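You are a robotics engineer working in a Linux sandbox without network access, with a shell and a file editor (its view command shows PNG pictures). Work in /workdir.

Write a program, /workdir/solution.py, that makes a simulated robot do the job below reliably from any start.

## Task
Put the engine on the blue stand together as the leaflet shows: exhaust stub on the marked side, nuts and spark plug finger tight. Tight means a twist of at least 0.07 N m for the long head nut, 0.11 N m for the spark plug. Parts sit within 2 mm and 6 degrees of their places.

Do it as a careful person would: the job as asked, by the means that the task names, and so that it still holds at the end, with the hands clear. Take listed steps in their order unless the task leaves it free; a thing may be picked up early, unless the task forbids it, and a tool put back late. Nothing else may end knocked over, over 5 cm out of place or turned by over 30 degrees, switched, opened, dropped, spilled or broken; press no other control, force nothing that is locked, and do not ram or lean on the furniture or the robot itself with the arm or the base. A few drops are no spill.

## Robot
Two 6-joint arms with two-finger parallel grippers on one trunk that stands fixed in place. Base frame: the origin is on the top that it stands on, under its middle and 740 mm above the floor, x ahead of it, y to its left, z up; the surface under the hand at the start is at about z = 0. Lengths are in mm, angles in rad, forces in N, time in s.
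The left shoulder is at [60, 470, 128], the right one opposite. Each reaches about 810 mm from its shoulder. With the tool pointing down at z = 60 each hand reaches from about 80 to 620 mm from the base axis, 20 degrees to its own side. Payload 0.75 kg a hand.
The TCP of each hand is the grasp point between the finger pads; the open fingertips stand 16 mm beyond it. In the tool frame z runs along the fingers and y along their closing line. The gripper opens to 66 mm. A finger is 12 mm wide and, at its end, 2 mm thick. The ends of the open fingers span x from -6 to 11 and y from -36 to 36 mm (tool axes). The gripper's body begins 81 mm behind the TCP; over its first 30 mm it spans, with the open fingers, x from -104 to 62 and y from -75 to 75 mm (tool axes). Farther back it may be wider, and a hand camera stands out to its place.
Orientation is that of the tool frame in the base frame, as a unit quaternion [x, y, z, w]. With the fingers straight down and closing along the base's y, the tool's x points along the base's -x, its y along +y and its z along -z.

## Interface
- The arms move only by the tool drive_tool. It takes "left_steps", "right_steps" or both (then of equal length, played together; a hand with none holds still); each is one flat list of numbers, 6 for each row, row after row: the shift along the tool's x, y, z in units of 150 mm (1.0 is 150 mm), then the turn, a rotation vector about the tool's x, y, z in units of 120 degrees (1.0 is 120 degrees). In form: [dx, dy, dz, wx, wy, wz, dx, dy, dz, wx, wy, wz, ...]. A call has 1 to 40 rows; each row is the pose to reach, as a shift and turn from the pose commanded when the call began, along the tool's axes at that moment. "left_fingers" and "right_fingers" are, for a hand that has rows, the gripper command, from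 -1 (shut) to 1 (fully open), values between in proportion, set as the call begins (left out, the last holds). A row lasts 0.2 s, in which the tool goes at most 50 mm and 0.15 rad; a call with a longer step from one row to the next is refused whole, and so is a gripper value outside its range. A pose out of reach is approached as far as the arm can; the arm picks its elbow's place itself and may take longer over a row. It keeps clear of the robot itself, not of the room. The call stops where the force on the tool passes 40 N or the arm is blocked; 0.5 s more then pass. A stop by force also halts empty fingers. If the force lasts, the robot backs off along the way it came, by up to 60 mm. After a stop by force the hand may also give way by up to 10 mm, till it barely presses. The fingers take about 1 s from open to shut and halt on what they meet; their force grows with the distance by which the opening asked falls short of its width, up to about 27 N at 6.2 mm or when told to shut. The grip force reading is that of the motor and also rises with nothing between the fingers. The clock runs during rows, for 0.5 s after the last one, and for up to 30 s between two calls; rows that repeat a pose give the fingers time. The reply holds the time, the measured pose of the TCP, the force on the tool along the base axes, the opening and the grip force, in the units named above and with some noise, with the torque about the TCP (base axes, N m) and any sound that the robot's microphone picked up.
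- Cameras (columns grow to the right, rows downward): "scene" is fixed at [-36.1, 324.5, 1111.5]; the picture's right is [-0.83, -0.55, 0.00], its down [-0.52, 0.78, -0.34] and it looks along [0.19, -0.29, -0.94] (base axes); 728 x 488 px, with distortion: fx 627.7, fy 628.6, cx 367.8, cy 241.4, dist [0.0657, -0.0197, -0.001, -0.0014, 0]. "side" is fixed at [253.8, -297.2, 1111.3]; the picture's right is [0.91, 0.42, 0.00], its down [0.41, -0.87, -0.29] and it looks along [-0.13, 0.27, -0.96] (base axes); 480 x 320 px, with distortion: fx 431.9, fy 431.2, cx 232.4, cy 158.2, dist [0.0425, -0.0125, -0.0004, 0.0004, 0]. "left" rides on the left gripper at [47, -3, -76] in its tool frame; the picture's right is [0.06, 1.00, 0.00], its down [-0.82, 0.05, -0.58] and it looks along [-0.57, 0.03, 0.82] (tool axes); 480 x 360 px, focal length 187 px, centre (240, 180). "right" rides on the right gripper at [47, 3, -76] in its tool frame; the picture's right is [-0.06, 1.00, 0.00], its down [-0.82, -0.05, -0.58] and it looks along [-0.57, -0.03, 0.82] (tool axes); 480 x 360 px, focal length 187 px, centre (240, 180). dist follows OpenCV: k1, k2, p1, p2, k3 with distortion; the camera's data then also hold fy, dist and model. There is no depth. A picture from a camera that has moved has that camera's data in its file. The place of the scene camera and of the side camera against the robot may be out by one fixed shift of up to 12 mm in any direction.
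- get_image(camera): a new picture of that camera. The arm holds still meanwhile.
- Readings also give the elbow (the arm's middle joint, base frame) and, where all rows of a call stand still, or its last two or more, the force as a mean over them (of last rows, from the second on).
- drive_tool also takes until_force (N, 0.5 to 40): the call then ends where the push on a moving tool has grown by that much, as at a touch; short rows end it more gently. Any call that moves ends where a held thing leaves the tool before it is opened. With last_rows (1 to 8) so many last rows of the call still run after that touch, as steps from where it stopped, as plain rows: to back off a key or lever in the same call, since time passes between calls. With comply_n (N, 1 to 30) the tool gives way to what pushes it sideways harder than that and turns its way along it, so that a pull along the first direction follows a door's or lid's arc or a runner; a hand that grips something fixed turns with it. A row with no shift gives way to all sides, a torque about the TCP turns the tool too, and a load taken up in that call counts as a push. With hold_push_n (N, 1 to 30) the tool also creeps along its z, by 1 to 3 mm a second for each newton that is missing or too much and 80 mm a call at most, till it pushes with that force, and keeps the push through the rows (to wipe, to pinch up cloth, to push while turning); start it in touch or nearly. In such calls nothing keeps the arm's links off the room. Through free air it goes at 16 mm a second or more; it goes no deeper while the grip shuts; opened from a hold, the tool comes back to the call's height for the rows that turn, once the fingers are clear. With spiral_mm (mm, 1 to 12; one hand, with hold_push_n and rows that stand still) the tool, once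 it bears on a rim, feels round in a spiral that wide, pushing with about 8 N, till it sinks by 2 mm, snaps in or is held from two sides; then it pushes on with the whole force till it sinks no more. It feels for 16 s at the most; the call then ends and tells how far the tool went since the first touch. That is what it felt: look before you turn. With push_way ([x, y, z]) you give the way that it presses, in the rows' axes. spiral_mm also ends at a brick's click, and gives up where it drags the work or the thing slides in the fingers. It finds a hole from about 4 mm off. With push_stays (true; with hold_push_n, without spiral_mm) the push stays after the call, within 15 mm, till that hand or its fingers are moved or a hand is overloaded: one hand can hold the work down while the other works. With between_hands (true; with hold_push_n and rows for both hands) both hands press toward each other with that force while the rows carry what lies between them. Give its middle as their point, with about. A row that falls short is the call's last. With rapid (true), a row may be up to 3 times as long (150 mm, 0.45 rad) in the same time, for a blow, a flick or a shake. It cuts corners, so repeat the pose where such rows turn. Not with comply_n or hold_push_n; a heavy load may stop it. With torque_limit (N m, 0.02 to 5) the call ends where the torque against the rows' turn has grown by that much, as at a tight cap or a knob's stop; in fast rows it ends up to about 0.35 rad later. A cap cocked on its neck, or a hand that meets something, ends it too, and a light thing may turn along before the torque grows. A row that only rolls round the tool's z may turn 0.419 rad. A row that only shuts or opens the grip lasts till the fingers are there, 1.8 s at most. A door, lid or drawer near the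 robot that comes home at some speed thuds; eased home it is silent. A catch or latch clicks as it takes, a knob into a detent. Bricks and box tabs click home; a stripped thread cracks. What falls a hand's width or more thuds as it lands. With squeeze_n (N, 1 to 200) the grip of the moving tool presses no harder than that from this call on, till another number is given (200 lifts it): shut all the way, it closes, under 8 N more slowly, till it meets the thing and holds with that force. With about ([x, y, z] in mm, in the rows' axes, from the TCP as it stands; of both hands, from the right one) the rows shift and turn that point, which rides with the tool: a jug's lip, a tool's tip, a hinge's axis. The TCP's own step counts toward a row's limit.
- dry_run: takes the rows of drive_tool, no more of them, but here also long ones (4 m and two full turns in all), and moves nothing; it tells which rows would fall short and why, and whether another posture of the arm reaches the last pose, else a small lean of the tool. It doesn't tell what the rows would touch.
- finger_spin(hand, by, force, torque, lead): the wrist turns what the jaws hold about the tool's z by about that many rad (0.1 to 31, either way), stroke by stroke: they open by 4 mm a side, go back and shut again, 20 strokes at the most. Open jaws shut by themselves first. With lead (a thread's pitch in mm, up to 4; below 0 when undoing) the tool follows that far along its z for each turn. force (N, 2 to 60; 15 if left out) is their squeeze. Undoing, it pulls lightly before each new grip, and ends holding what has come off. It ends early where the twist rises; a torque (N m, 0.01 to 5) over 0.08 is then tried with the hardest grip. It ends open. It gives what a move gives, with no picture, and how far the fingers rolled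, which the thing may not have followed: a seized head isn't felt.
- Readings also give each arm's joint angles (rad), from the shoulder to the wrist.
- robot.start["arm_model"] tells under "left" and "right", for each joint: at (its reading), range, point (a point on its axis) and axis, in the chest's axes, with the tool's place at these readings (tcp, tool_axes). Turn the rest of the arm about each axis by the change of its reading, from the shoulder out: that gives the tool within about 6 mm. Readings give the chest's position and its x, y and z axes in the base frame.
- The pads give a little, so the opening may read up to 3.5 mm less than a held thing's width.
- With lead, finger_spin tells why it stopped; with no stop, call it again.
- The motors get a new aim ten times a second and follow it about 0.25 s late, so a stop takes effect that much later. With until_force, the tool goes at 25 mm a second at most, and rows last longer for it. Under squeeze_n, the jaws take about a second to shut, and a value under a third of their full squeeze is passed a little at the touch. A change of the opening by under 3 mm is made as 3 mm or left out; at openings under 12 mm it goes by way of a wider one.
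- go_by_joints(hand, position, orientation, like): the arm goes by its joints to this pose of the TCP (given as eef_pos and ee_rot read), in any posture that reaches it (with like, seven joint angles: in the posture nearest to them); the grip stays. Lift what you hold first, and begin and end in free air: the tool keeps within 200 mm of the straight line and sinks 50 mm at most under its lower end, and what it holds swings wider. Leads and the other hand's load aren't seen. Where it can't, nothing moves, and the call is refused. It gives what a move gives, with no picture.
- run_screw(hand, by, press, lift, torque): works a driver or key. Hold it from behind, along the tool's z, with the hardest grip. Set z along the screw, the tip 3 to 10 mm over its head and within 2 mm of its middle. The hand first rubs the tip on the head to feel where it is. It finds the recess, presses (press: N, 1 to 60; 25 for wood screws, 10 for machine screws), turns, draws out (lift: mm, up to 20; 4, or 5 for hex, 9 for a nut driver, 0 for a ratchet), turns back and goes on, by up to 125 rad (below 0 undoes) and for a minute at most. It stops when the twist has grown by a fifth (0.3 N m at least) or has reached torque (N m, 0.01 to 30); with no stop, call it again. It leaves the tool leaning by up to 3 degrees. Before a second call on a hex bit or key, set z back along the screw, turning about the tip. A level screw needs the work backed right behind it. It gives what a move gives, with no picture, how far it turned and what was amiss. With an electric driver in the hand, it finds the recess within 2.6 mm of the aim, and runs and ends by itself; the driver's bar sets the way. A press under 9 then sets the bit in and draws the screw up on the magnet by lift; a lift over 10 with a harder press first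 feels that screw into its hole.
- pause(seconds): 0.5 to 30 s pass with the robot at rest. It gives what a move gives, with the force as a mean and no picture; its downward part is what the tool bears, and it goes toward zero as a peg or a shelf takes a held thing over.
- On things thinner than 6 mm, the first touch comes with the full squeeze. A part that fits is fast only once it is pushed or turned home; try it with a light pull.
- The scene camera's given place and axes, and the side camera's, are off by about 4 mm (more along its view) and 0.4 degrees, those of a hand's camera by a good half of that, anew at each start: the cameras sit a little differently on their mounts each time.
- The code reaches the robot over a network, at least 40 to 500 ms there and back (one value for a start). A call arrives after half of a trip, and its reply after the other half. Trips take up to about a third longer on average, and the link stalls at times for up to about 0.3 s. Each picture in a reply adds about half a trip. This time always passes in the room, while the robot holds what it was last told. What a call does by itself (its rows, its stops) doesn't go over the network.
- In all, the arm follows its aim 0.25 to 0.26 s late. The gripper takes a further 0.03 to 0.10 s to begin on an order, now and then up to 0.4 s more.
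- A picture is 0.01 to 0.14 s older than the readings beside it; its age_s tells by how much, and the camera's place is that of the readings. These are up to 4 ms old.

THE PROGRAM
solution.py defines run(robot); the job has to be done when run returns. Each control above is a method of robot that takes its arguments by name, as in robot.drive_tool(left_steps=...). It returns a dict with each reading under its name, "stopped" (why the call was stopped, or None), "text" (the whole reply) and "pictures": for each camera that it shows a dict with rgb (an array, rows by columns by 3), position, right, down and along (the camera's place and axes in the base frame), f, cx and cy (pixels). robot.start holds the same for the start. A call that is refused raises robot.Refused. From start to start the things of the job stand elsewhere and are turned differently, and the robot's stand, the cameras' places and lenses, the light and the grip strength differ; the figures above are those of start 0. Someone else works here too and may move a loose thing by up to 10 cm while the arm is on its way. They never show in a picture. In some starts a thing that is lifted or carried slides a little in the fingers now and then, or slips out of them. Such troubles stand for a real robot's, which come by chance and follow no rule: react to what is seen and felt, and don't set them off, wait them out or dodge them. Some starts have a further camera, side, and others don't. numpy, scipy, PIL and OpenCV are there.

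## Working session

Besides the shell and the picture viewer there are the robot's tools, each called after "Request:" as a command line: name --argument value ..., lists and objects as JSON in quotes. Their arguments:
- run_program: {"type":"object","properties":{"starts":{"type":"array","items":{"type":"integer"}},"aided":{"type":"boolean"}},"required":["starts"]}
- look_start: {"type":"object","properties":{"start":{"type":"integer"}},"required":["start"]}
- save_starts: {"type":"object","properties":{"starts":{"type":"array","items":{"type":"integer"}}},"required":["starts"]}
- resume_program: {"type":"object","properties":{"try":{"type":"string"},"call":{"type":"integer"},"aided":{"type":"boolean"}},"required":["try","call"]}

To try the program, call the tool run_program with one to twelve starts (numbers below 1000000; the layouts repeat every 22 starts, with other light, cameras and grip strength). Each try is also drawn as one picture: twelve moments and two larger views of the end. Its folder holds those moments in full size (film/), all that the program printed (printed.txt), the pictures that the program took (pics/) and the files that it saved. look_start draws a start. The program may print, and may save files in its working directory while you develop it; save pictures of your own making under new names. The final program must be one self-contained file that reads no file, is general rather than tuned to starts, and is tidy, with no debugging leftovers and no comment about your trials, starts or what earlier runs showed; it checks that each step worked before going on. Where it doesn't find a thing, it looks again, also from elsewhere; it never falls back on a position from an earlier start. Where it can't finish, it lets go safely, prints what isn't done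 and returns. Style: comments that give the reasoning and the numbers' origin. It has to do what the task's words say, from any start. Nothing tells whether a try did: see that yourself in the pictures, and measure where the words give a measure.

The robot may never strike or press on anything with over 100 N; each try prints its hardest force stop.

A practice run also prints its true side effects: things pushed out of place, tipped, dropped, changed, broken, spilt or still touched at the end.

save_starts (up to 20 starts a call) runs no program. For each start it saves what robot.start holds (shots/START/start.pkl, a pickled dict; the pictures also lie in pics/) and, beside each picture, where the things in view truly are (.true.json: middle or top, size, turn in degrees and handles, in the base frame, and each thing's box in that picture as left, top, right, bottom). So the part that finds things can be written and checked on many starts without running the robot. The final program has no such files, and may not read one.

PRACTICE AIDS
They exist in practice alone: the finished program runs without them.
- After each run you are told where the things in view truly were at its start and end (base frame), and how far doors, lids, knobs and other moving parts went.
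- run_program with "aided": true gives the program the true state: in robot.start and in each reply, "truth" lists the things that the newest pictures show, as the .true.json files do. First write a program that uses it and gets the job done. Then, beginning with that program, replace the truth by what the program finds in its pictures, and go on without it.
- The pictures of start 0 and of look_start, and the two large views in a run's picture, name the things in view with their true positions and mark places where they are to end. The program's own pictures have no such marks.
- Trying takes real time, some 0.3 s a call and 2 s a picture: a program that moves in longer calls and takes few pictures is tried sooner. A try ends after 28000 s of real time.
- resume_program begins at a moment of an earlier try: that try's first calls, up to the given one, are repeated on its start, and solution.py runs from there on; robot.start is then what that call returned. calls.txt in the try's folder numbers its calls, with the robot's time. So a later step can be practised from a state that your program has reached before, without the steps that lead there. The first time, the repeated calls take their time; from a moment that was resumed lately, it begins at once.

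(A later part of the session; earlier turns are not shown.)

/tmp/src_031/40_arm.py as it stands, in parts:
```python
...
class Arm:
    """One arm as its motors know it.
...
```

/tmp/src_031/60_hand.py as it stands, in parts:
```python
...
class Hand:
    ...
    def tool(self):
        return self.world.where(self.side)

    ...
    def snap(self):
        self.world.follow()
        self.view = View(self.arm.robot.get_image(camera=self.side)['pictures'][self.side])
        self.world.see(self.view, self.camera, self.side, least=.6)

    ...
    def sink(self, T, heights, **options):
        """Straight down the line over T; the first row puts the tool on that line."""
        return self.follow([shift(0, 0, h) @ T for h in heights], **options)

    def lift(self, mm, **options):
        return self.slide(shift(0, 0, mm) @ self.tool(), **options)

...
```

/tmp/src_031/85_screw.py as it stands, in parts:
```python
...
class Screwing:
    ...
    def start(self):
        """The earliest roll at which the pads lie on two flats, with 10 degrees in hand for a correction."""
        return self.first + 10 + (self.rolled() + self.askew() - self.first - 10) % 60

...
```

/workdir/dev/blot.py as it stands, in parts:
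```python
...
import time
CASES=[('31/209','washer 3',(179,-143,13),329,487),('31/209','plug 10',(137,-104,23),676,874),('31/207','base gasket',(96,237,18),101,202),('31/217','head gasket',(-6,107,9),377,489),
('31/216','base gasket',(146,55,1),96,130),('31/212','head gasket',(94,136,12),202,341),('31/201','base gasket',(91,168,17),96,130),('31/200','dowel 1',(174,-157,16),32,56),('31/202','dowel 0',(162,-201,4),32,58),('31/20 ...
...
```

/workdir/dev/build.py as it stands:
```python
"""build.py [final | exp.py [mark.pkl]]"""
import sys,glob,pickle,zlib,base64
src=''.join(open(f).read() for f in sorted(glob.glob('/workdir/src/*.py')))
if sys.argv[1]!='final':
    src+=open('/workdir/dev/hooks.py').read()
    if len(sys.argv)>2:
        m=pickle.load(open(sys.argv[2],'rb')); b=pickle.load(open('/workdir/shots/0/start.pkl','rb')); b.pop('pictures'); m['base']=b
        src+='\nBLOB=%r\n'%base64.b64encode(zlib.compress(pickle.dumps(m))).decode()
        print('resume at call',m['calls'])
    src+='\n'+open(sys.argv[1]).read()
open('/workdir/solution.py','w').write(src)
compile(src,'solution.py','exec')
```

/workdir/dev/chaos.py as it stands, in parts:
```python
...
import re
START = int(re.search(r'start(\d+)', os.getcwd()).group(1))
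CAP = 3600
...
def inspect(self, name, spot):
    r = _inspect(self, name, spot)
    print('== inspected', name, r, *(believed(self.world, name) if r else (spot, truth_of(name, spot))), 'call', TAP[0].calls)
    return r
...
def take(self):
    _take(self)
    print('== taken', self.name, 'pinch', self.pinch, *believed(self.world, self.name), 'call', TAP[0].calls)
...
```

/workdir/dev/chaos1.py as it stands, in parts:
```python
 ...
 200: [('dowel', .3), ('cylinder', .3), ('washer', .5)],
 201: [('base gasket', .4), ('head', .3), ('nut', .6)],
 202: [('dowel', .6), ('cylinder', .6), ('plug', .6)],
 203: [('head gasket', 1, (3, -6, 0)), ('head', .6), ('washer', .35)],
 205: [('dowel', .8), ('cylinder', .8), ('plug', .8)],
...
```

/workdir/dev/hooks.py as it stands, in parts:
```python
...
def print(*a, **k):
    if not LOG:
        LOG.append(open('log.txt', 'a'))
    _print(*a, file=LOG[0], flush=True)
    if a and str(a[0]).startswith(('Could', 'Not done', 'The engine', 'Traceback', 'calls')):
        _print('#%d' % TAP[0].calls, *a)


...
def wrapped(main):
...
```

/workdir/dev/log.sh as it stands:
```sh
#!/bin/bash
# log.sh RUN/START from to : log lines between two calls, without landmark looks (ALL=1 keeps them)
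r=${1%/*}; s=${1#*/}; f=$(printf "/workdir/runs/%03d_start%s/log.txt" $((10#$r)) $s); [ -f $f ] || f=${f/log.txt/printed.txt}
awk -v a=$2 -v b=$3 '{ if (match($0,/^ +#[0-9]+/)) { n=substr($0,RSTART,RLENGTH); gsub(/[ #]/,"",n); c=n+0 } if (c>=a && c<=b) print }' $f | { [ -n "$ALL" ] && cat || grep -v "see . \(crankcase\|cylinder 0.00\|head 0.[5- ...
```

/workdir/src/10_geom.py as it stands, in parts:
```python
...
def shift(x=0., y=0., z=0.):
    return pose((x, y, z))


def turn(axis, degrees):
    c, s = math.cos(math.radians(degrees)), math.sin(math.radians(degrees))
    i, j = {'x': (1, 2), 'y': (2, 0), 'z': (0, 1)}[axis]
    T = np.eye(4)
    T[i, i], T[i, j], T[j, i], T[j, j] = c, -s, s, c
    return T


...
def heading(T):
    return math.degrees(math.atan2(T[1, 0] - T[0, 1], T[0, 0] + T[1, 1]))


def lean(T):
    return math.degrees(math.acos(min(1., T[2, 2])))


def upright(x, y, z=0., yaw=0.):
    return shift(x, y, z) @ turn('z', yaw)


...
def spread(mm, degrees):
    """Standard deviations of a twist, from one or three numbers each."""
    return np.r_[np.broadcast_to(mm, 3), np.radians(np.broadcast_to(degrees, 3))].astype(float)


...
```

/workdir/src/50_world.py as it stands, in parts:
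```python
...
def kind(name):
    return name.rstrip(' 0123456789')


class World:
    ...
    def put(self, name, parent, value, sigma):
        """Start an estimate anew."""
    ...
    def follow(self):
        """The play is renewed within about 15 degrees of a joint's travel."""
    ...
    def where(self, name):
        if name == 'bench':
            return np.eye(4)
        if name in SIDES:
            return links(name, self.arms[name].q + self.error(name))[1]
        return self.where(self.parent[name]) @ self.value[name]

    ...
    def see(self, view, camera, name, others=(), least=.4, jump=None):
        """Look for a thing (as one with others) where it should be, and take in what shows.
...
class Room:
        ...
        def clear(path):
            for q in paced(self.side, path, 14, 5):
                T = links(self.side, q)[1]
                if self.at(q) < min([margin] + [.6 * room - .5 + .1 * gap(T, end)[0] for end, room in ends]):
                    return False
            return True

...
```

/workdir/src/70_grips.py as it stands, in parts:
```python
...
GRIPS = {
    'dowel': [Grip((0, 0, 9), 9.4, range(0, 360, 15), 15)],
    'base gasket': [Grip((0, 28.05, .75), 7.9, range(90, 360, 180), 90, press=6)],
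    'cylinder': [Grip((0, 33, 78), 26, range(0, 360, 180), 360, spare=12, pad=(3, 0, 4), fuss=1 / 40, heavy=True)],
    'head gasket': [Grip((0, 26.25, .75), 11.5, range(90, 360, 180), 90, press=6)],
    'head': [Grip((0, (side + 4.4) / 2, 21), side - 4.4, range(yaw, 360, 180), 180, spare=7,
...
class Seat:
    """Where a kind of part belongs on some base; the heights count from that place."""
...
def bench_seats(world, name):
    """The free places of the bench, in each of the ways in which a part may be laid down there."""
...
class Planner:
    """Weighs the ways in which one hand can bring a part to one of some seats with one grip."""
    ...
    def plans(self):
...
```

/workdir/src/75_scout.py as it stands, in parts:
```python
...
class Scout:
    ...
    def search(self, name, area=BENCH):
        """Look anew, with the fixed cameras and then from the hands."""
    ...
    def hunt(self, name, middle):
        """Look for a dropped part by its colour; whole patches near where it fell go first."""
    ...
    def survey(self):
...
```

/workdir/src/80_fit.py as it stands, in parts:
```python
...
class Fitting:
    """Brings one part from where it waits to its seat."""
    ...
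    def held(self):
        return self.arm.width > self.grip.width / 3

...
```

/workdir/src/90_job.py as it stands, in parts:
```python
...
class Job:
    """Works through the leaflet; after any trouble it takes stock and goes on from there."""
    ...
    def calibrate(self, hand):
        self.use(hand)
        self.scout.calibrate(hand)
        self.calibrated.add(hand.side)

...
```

```bash
cd /workdir; cat src/40_arm.py
```

```text
# ------------------------------------------------------------------ the arms
# Link sizes and joint ranges are those of robot.start["arm_model"].

SIDES = {'left': -1, 'right': 1}
DOWN = turn('y', 180)
UPPER_ARM, FOREARM, HAND = math.hypot(60, 300), 300., 200.
ELBOW_BEND = math.degrees(math.atan2(60, 300))
# The robot won't swing an arm past 76.3 degrees toward its mast. The other limits leave room for the
# lead against friction and keep off the stretched elbow and the straight wrist.
LOWEST = np.array([-60, -95, 22, -170, 10, -173])
HIGHEST = np.array([75.6, 66, 174, 170, 124.5, 173])


def links(side, q):
    """Elbow and tool frames at the joint angles q."""
    s = SIDES[side]
    elbow = shift(60, -470 * s, 128) @ turn('z', s * q[0]) @ turn('y', q[1]) @ shift(60, 0, 300) @ turn('y', q[2] - 90)
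    wrist = elbow @ shift(FOREARM) @ turn('x', s * q[3]) @ turn('y', q[4]) @ turn('x', s * q[5])
    return elbow, wrist @ shift(HAND) @ turn('y', 90)


def joints(side, T):
    """The joint angles for a tool pose, elbow up; out of reach they give a stretched elbow."""
    s = SIDES[side]
    w = T[:3, 3] - HAND * T[:3, 2] - (60, -470 * s, 128)
    bend = math.acos(np.clip((w @ w - UPPER_ARM ** 2 - FOREARM ** 2) / (2 * UPPER_ARM * FOREARM), -1, 1))
    rise = math.atan2(math.hypot(w[0], w[1]), w[2]) - math.atan2(FOREARM * math.sin(bend), UPPER_ARM + FOREARM * math.cos(bend))
    swing, rise, bend = np.degrees([math.atan2(w[1], w[0]), rise, bend])
    M = (turn('z', swing) @ turn('y', rise + bend - 90)).T[:3, :3] @ (T @ turn('y', -90))[:3, :3]
    wrist = np.degrees([s * math.atan2(M[1, 0], -M[2, 0]), math.acos(np.clip(M[0, 0], -1, 1)), s * math.atan2(M[0, 1], M[0, 2])])
    return np.r_[s * swing, rise - ELBOW_BEND, bend + ELBOW_BEND, wrist]


def slack(q):
    """Degrees to the nearest limit."""
    return float(min((q - LOWEST).min(), (HIGHEST - q).min()))


def paced(side, path, mm=34., degrees=5.7):
    """A path of joint angles cut into rows of even length, without its start."""
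    path = np.vstack([np.linspace(a, b, 2 + int(abs(b - a).max() / 3), endpoint=False) for a, b in zip(path, path[1:])] + [path[-1]])
    tools = [links(side, q)[1] for q in path]
    rows = np.cumsum([0] + [max(np.divide(gap(a, b), (mm, degrees))) + 1e-9 for a, b in zip(tools, tools[1:])])
    marks = np.linspace(0, rows[-1], 1 + math.ceil(rows[-1]))[1:]
    return np.stack([np.interp(marks, rows, joint) for joint in path.T], 1)


def burden(q):
    """Shoulder and elbow sag and rub in step with the levers of what they carry; 1 at middle reach."""
    upper, fore = np.radians([q[1], q[1] + q[2]])
    reach = 60 * math.cos(upper) + 300 * math.sin(upper) + FOREARM * math.sin(fore)
    return np.array([1, max(.4, (reach + 40) / 370), max(.5, math.sin(fore)), 1, 1, 1])


def jacobian(side, q):
    """The tool's twist in the base frame for one degree of each joint."""
    back = inv(links(side, q)[1])
    return np.stack([untwist(links(side, q + step)[1] @ back) / 1e-3 for step in np.eye(6) * 1e-3], 1)


class Arm:
    """One arm as its motors know it.

    A joint comes to rest at its aim, plus a sag, less its friction in the way
    that it last moved. The rows count from the robot's own aim, which it never
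    tells and which a stop changes. A Kalman filter learns all three from each
    move through free air.
    """

    # In degrees, from stepping the joints to and fro: the mean sag, how far it varies with the posture,
    # and how the joints scatter from call to call.
    SAG = np.array([0, .95, .6, 0, 0, 0])
    SAG_SPREAD = np.array([.15, .25, .25, .15, .2, .2])
    SCATTER = np.array([.1, .12, .16, .15, .17, .17])

    def __init__(self, robot, side):
        self.robot, self.side, self.squeeze = robot, side, 200
        self.read(robot.start)
        self.sag, self.friction = self.SAG, np.array([.3, .5, .42, .12, .1, .25])
        self.doubt = np.diag(np.r_[self.SAG_SPREAD, [.1] * 6, [0] * 6] ** 2)
        self.halt(.3)

    def read(self, reply):
        def get(name):
            return reply[self.side + '_' + name]
        self.reply, self.stopped = reply, reply['stopped'] or 'out of reach' in reply['text'] and 'out of reach'
        tool = pose(get('eef_pos'), Rotation.from_quat(get('ee_rot')).as_matrix())
        self.q, self.width, self.force = joints(self.side, tool), get('grip_width'), np.array(get('contact_force'))
        self.twist = float(tool[:3, 2] @ get('torque'))

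    def aim_for(self, q):
        return q - burden(q) * (self.sag - self.friction * self.way)

    def halt(self, degrees=.8):
        """A stop moves the robot's own aim to about where the arm is."""
        self.way, self.odd = np.zeros(6), False
        self.aim = self.aim_for(self.q)
        self.doubt[12:] = self.doubt[:, 12:] = 0
        self.distrust(degrees)

    def distrust(self, degrees):
        ways = jacobian(self.side, self.q) * degrees
        self.doubt[12:, 12:] += ways @ ways.T

    def send(self, aims, **options):
        """Drive through the aims, 20 rows a call so that no turn nears half a circle."""
        aims = np.vstack([paced(self.side, step, 45, 8) for step in zip([self.aim, *aims], aims)])
        for k in range(0, len(aims), 20):
            back = inv(links(self.side, self.aim)[1])
            rows = [untwist(back @ links(self.side, a)[1]) / spread(150, 120) for a in aims[k:k + 20]]
            self.read(self.robot.drive_tool(**{self.side + '_steps': np.ravel(rows).tolist()}, **options))
            self.aim = aims[k:k + 20][-1]
            if self.stopped:
                self.halt()
                return False
        return True

    def drive(self, rows, dwell=1, free=True, **options):
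        """Follow rows of joint readings; free says that nothing is expected to hold the arm back."""
        start, passed, aims = self.q, self.q, []
        for row in rows:
            # A joint changes its way once it has to go back by more than the readings' grain.
            moves = abs(row - passed) > .05
            self.way = np.where(moves, np.sign(row - passed), self.way)
            passed = np.where(moves, row, passed)
            aims.append(self.aim_for(row))
        done = self.send(np.array(aims + aims[-1:] * dwell), **options)
        if done and free:
            self.learn(rows[-1], abs(rows[-1] - start).max())
        return done

    def learn(self, goal, travel):
        keep = math.exp(-.02 - travel / 100)
        self.sag = self.SAG + keep * (self.sag - self.SAG)
        self.doubt[:6] *= keep
        self.doubt[:, :6] *= keep
        self.doubt[:12, :12] += np.diag(np.r_[(1 - keep ** 2) * self.SAG_SPREAD ** 2, [min(.04, .002 * travel) ** 2] * 6])
        load, miss = burden(goal), self.q - self.aim - burden(goal) * (self.sag - self.friction * self.way)
        H = np.hstack([np.diag(load), np.diag(-load * self.way), np.linalg.inv(jacobian(self.side, self.aim))])
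        # Near the stretched elbow, half a millimetre of reach is a large turn of three joints.
        stretch = np.array([0, .06, .12, 0, .06, 0]) / math.sin(math.radians(goal[2] - ELBOW_BEND) / 2)
        noise = np.diag(self.SCATTER ** 2 + stretch ** 2 + (self.way == 0) * (load * self.friction) ** 2)
        if miss @ np.linalg.solve(H @ self.doubt @ H.T + noise, miss) > 40:
            # Once, on a short way, the hand may have met something; else the robot's aim lies elsewhere.
            if travel < 15 and not self.odd:
                self.odd = True
                return
            self.distrust(abs(miss).max() / 2)
        gain = self.doubt @ H.T @ np.linalg.inv(H @ self.doubt @ H.T + noise)
        step, self.doubt, self.odd = gain @ miss, self.doubt - gain @ H @ self.doubt, False
        self.doubt = (self.doubt + self.doubt.T) / 2
        self.sag, self.friction = self.sag + step[:6], np.clip(self.friction + step[6:12], 0, 1.2)
        self.aim = self.aim + H[:, 12:] @ step[12:]

    def gripping(self):
        return self.reply[self.side + '_grasp_force'] > 5

    def fingers(self, width, relax=False, squeeze=200):
        """The command runs from -1 (shut) to 1 (66 mm); a squeeze of 200 N means no limit.

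        With relax, the joints drop their lead against friction, which would make them creep when shaken.
        """
        options = {self.side + '_fingers': float(np.clip(width / 33 - 1, -1, 1))}
        if squeeze != self.squeeze:
            options['squeeze_n'] = self.squeeze = squeeze
        if relax:
            self.way = np.zeros(6)
        self.send([self.aim_for(self.q) if relax else self.aim], **options)

    def roll(self, degrees, pace=23., **options):
        """Turn the tool about its own z with the last joint alone, which may go 24 degrees a row."""
        steps = np.linspace(0, degrees, 1 + math.ceil(abs(degrees) / pace))[1:]
        rows = [(0, 0, 0, 0, 0, step / 120) for step in [*steps, degrees]]
        before, sign = self.q[5], SIDES[self.side]
        self.read(self.robot.drive_tool(**{self.side + '_steps': np.ravel(rows).tolist()}, **options))
        self.way[5], self.aim = np.sign(degrees) * sign, self.aim + np.eye(6)[5] * degrees * sign
        if self.stopped:
            self.halt()
        return (self.q[5] - before) * sign
```

```bash
cd /workdir; for a in "32/207 234 239" "32/207 259 263" "32/207 284 290" "32/212 266 273" "32/212 292 297" "32/212 316 321" "32/216 176 184" "32/207 174 180"; do echo "### $a"; ALL=1 W=200 bash dev/log.sh $a | grep  "^ #\|take miss" | grep -v " see " | sed 's/; the commanded.*//'; done; cd dev; RAW=1 BOX="(170,90,310,230)" SZ=320 python3 show.py 32/207 207 209 211 235 237 262
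```

```text
### 32/207 234 239
 #234 drive_tool: {'until_force': 8} stopped in row 10 (left hand): the force on the tool changed by as much as was asked
 #234 t482 l n9 by [0.24 0.77 -25.52] miss [-0.94 -0.27 5.62] F [-1.5 1.5 3.7]
take miss [-0.37 -0.82 -1.43]
 #236 t483 l fingers 0.0 -> 9.8 force 32.4 moved [0.5 -0.3 0.]
 #238 drive_tool: {} stopped in row 1 (left hand): the held thing left the tool | 
 #238 t485 l n5 by [-0.18 -0.4 39.81] miss [0.18 0.4 -39.01] F [0.2 0.7 -0.6]
### 32/207 259 263
 #259 t530 l n7 by [0.4 0.34 -66.03] miss [0.9 -0.44 0.43] F [0.9 -0.3 2.2]
 #261 drive_tool: {'until_force': 8} stopped in row 10 (left hand): the force on the tool changed by as much as was asked
 #261 t533 l n9 by [-0.35 0.54 -25.95] miss [-0.75 0.36 5.65] F [-0.9 1.3 -0.3]
take miss [1.03 -0.12 -1.64]
 #263 drive_tool: {'left_fingers': -1.0} stopped in row 1 (left hand): the held thing left the tool | 
 #263 t534 l fingers 0.0 -> 0.0 force 25.1 moved [0.8 -0.7 1.2]
### 32/207 284 290
 #285 drive_tool: {'until_force': 8} stopped in row 10 (left hand): the force on the tool changed by as much as was asked
 #285 t582 l n9 by [0.29 0.24 -24.86] miss [-0.59 -0.24 5.66] F [-2.3 1.3 2.9]
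take miss [-0.72 -0.44 -1.54]
 #287 t584 l fingers 0.0 -> 9.8 force 33.6 moved [0.9 -0.5 -0.]
 #289 drive_tool: {} stopped in row 1 (left hand): the held thing left the tool | 
 #289 t585 l n5 by [-0.19 -0.41 39.81] miss [-0.61 1.01 -38.61] F [-0.9 1.2 0.]
### 32/212 266 273
 #266 t590 l n7 by [0.54 0.37 -65.12] miss [0.76 -0.37 -0.48] F [-0.3 0. 0.9]
 #268 drive_tool: {'until_force': 8} stopped in row 10 (left hand): the force on the tool changed by as much as was asked
 #268 t594 l n9 by [-0.96 2.5 -24.73] miss [0.06 -0.8 5.13] F [-0.2 -1.2 2.6]
take miss [0.11 -0.02 -1.32]
 #270 t596 l fingers 0.0 -> 9.9 force 33.2 moved [-0.3 -0.1 0.]
 #272 drive_tool: {} stopped in row 1 (left hand): the held thing left the tool | 
 #272 t599 l n5 by [0.29 0.16 40.04] miss [0.21 -0.36 -39.04] F [0.1 0. -1.1]
### 32/212 292 297
 #292 drive_tool: {'until_force': 8} stopped in row 10 (left hand): the force on the tool changed by as much as was asked
 #292 t644 l n9 by [0.73 2.43 -24.69] miss [1.17 -0.43 4.69] F [0.6 -0.5 2.]
take miss [0.31 -1.64 -1.18]
 #294 t646 l fingers 0.0 -> 9.9 force 33.0 moved [-0.3 -0.1 -0.]
 #296 drive_tool: {} stopped in row 1 (left hand): the held thing left the tool | 
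 #296 t648 l n5 by [0.31 0.15 40.04] miss [-0.01 -0.65 -38.94] F [0.6 -0.1 1.4]
### 32/212 316 321
 #316 drive_tool: {'until_force': 8} stopped in row 10 (left hand): the force on the tool changed by as much as was asked
 #316 t694 l n9 by [-0.52 2.22 -24.97] miss [0.22 -0.22 5.47] F [-1. -1.4 3.]
take miss [-0.14 -0.12 -1.54]
 #318 t696 l fingers 0.0 -> 9.9 force 33.0 moved [-0.5 -0.2 0.1]
 #320 drive_tool: {} stopped in row 1 (left hand): the held thing left the tool | 
 #320 t698 l n5 by [0.3 0.16 40.03] miss [0.1 -0.26 -39.13] F [-0.5 -0.6 -0.5]
### 32/216 176 184
 #177 drive_tool: {'until_force': 8} stopped in row 10 (left hand): the force on the tool changed by as much as was asked
 #177 t366 l n9 by [0.08 -2.41 -26.57] miss [2.12 1.91 6.87] F [-0.4 -0.1 2.4]
take miss [1.76 0.99 -3.82]
 #179 t368 l n1 by [1.27 2.09 6.56] miss [-1.27 1.21 -3.56] F [0.3 -1.7 -1.6]
 #180 t369 l n2 by [0.01 -0.01 12.01] miss [-0.01 1.61 -3.01] F [0.5 0.6 -2.8]
 #182 drive_tool: {'until_force': 8} stopped in row 10 (left hand): the force on the tool changed by as much as was asked
 #182 t372 l n9 by [-1.94 -6.72 -19.15] miss [0.94 -0.18 7.45] F [0.9 2.1 3.4]
take miss [-0.51 1.2 -3.23]
 #184 t374 l fingers 0.0 -> 0.0 force 0.0 moved [-0.4 -0.4 0.9]
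### 32/207 174 180
 #174 t357 l n33 by [-93.49 -4.47 -11.33] miss [-0.31 0.07 0.93] F [0.4 0.2 0.5]
 #176 t360 l n7 by [-0.25 1.06 -66.18] miss [-0.25 -1.06 0.08] F [0.1 -0.1 1.6]
 #178 drive_tool: {'until_force': 8} stopped in row 10 (left hand): the force on the tool changed by as much as was asked
 #178 t364 l n9 by [-1.15 1.51 -25.53] miss [0.05 -1.31 2.73] F [-0.7 0. 3.3]
take miss [-0.18 -1.41 1.13]
 #180 t366 l fingers 0.0 -> 0.0 force 24.9 moved [0.8 -0.1 -0.]
```

View /workdir/v/a.png

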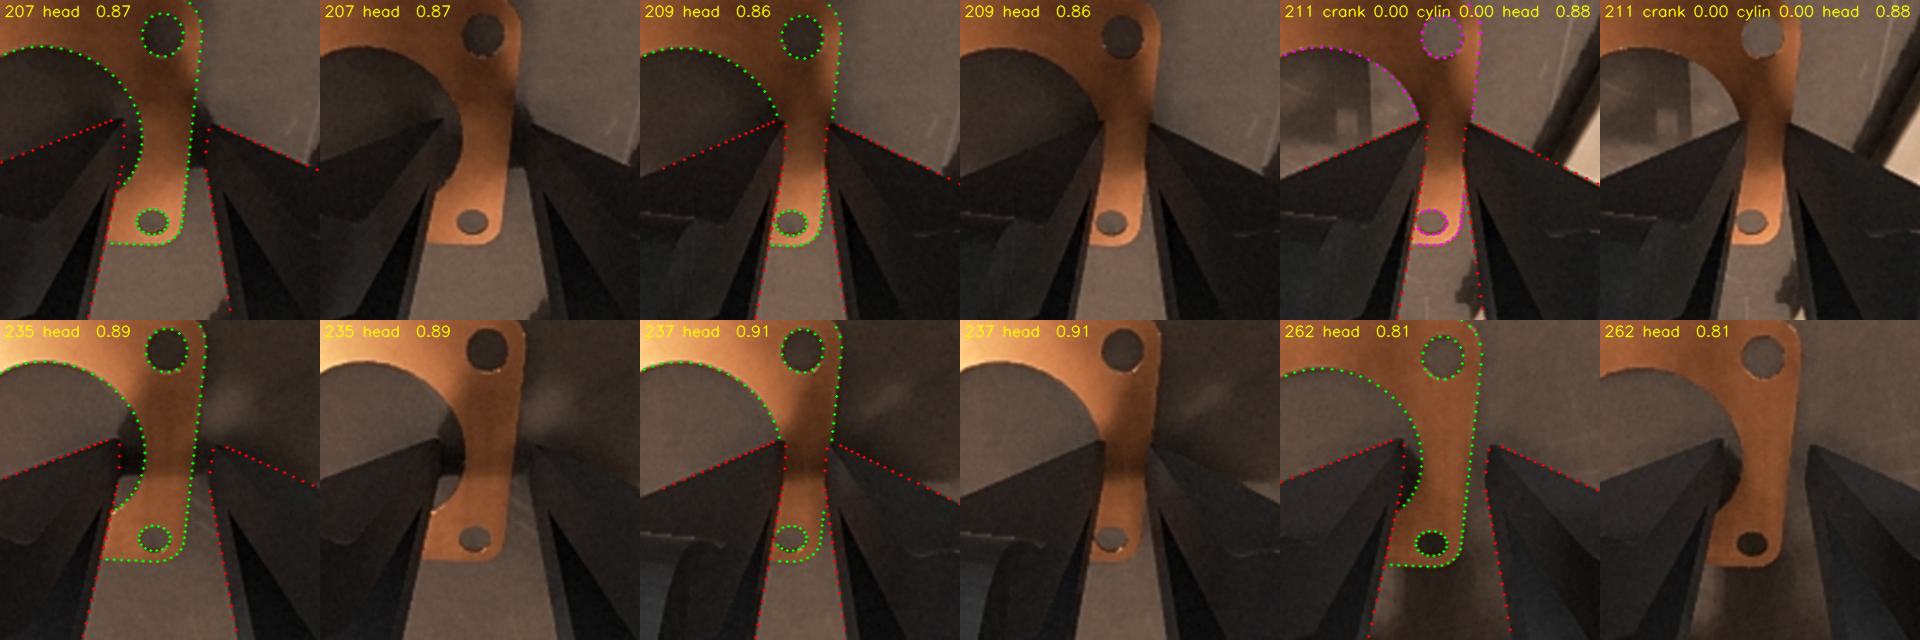

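```bash
cd /workdir; cat > dev/g1.py <<'E'
import re, random
START = int(re.search(r'start(\d+)', os.getcwd()).group(1))
CAP = 1100
VAR = {}
_f2 = Arm.fingers
def fingers(self, width, *a, **kw):
    if width == 0 and VAR:
        if VAR['press']:
            h = VAR['hand']; h.follow([shift(0, 0, -d) @ h.tool() for d in (VAR['press'] / 2, VAR['press'])], free=False)
        kw['squeeze'] = VAR['squeeze']
    return _f2(self, width, *a, **kw)
Arm.fingers = fingers

def main(robot):
    job = Job(robot); job.scout.survey(); W = job.world
    name = ['base gasket', 'head gasket', 'washer 3'][START % 3]
    hand = job.hands['right' if 'washer' in name else 'left']
    job.calibrate(hand)
    goal = np.array([300, -150 if 'washer' in name else 130])
    seats = sorted(bench_seats(W, name), key=lambda s: math.dist(s.place[:2, 3], goal))[:36]
    grip = GRIPS[kind(name)][0]
    plan = max(Planner(hand, name, seats, grip).plans(), key=lambda p: p.merit)
    Fitting(plan).run()
    spot = plan.place[:3, 3] * (1, 1, 0)
    assert job.scout.inspect(name, spot)
    rng = random.Random(START)
    combos = [(s, p, t) for s in (12, 7, 4, 2.5) for p in (0, 5) for t in (0, 20)]
    rng.shuffle(combos)
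    for s, p, t in combos:
        here = W.where(name)
        seat = Seat(kind(name), 'bench', upright(*here[:2, 3], 0, heading(here)), 40, 7, 0)
        g = dataclasses.replace(grip, tilts=[t, -t])
        plan = max(Planner(hand, name, [seat], g).plans(), key=lambda p: p.merit, default=None)
        if plan is None:
            continue
        F = Fitting(plan); stage = 'take'
        try:
            VAR.update(squeeze=s, press=p, hand=hand)
            F.take(); VAR.clear(); stage = 'lift'
            hand.lift(15, free=False)
            if F.held():
                stage = 'swing'; T = hand.tool()
                hand.lift(15, free=False)
                hand.follow([shift(0, 20 * k, 15) @ T @ turn('z', 5 * k) for k in (1, 2, 1, 0, -1, -2, -1, 0)], free=False)
                if F.held():
                    hand.snap(); sh = hand.see(name)
                    stage = 'OK %.2f z %.1f lean %.1f' % (sh, W.where(name)[2, 3], lean(W.where(name)))
        except Trouble as e:
            stage += ' ' + str(e)
        VAR.clear()
        print('== result', kind(name), 'squeeze', s, 'press', p, 'tilt', t, 'pinch', F.pinch, hand.arm.width, stage)
        if F.held() and W.parent[name] == hand.side:
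            hand.sink(F.goal(), [12, 6, 3, 1], free=False)
        hand.arm.fingers(grip.width + grip.spare, relax=True)
        W.put(name, 'bench', upright(*W.where(name)[:2, 3], 0, heading(W.where(name))), spread((4, 4, .3), (.3, .3, 5)))
        hand.lift(40, free=False); hand.snap()
        if hand.see(name) < .5 and not job.scout.inspect(name, W.where(name)[:3, 3] * (1, 1, 0)) and not job.scout.hunt(name, spot[:2]):
            return
run = wrapped(main)
E
python3 dev/build.py dev/g1.py
```

```text
(no output)
```

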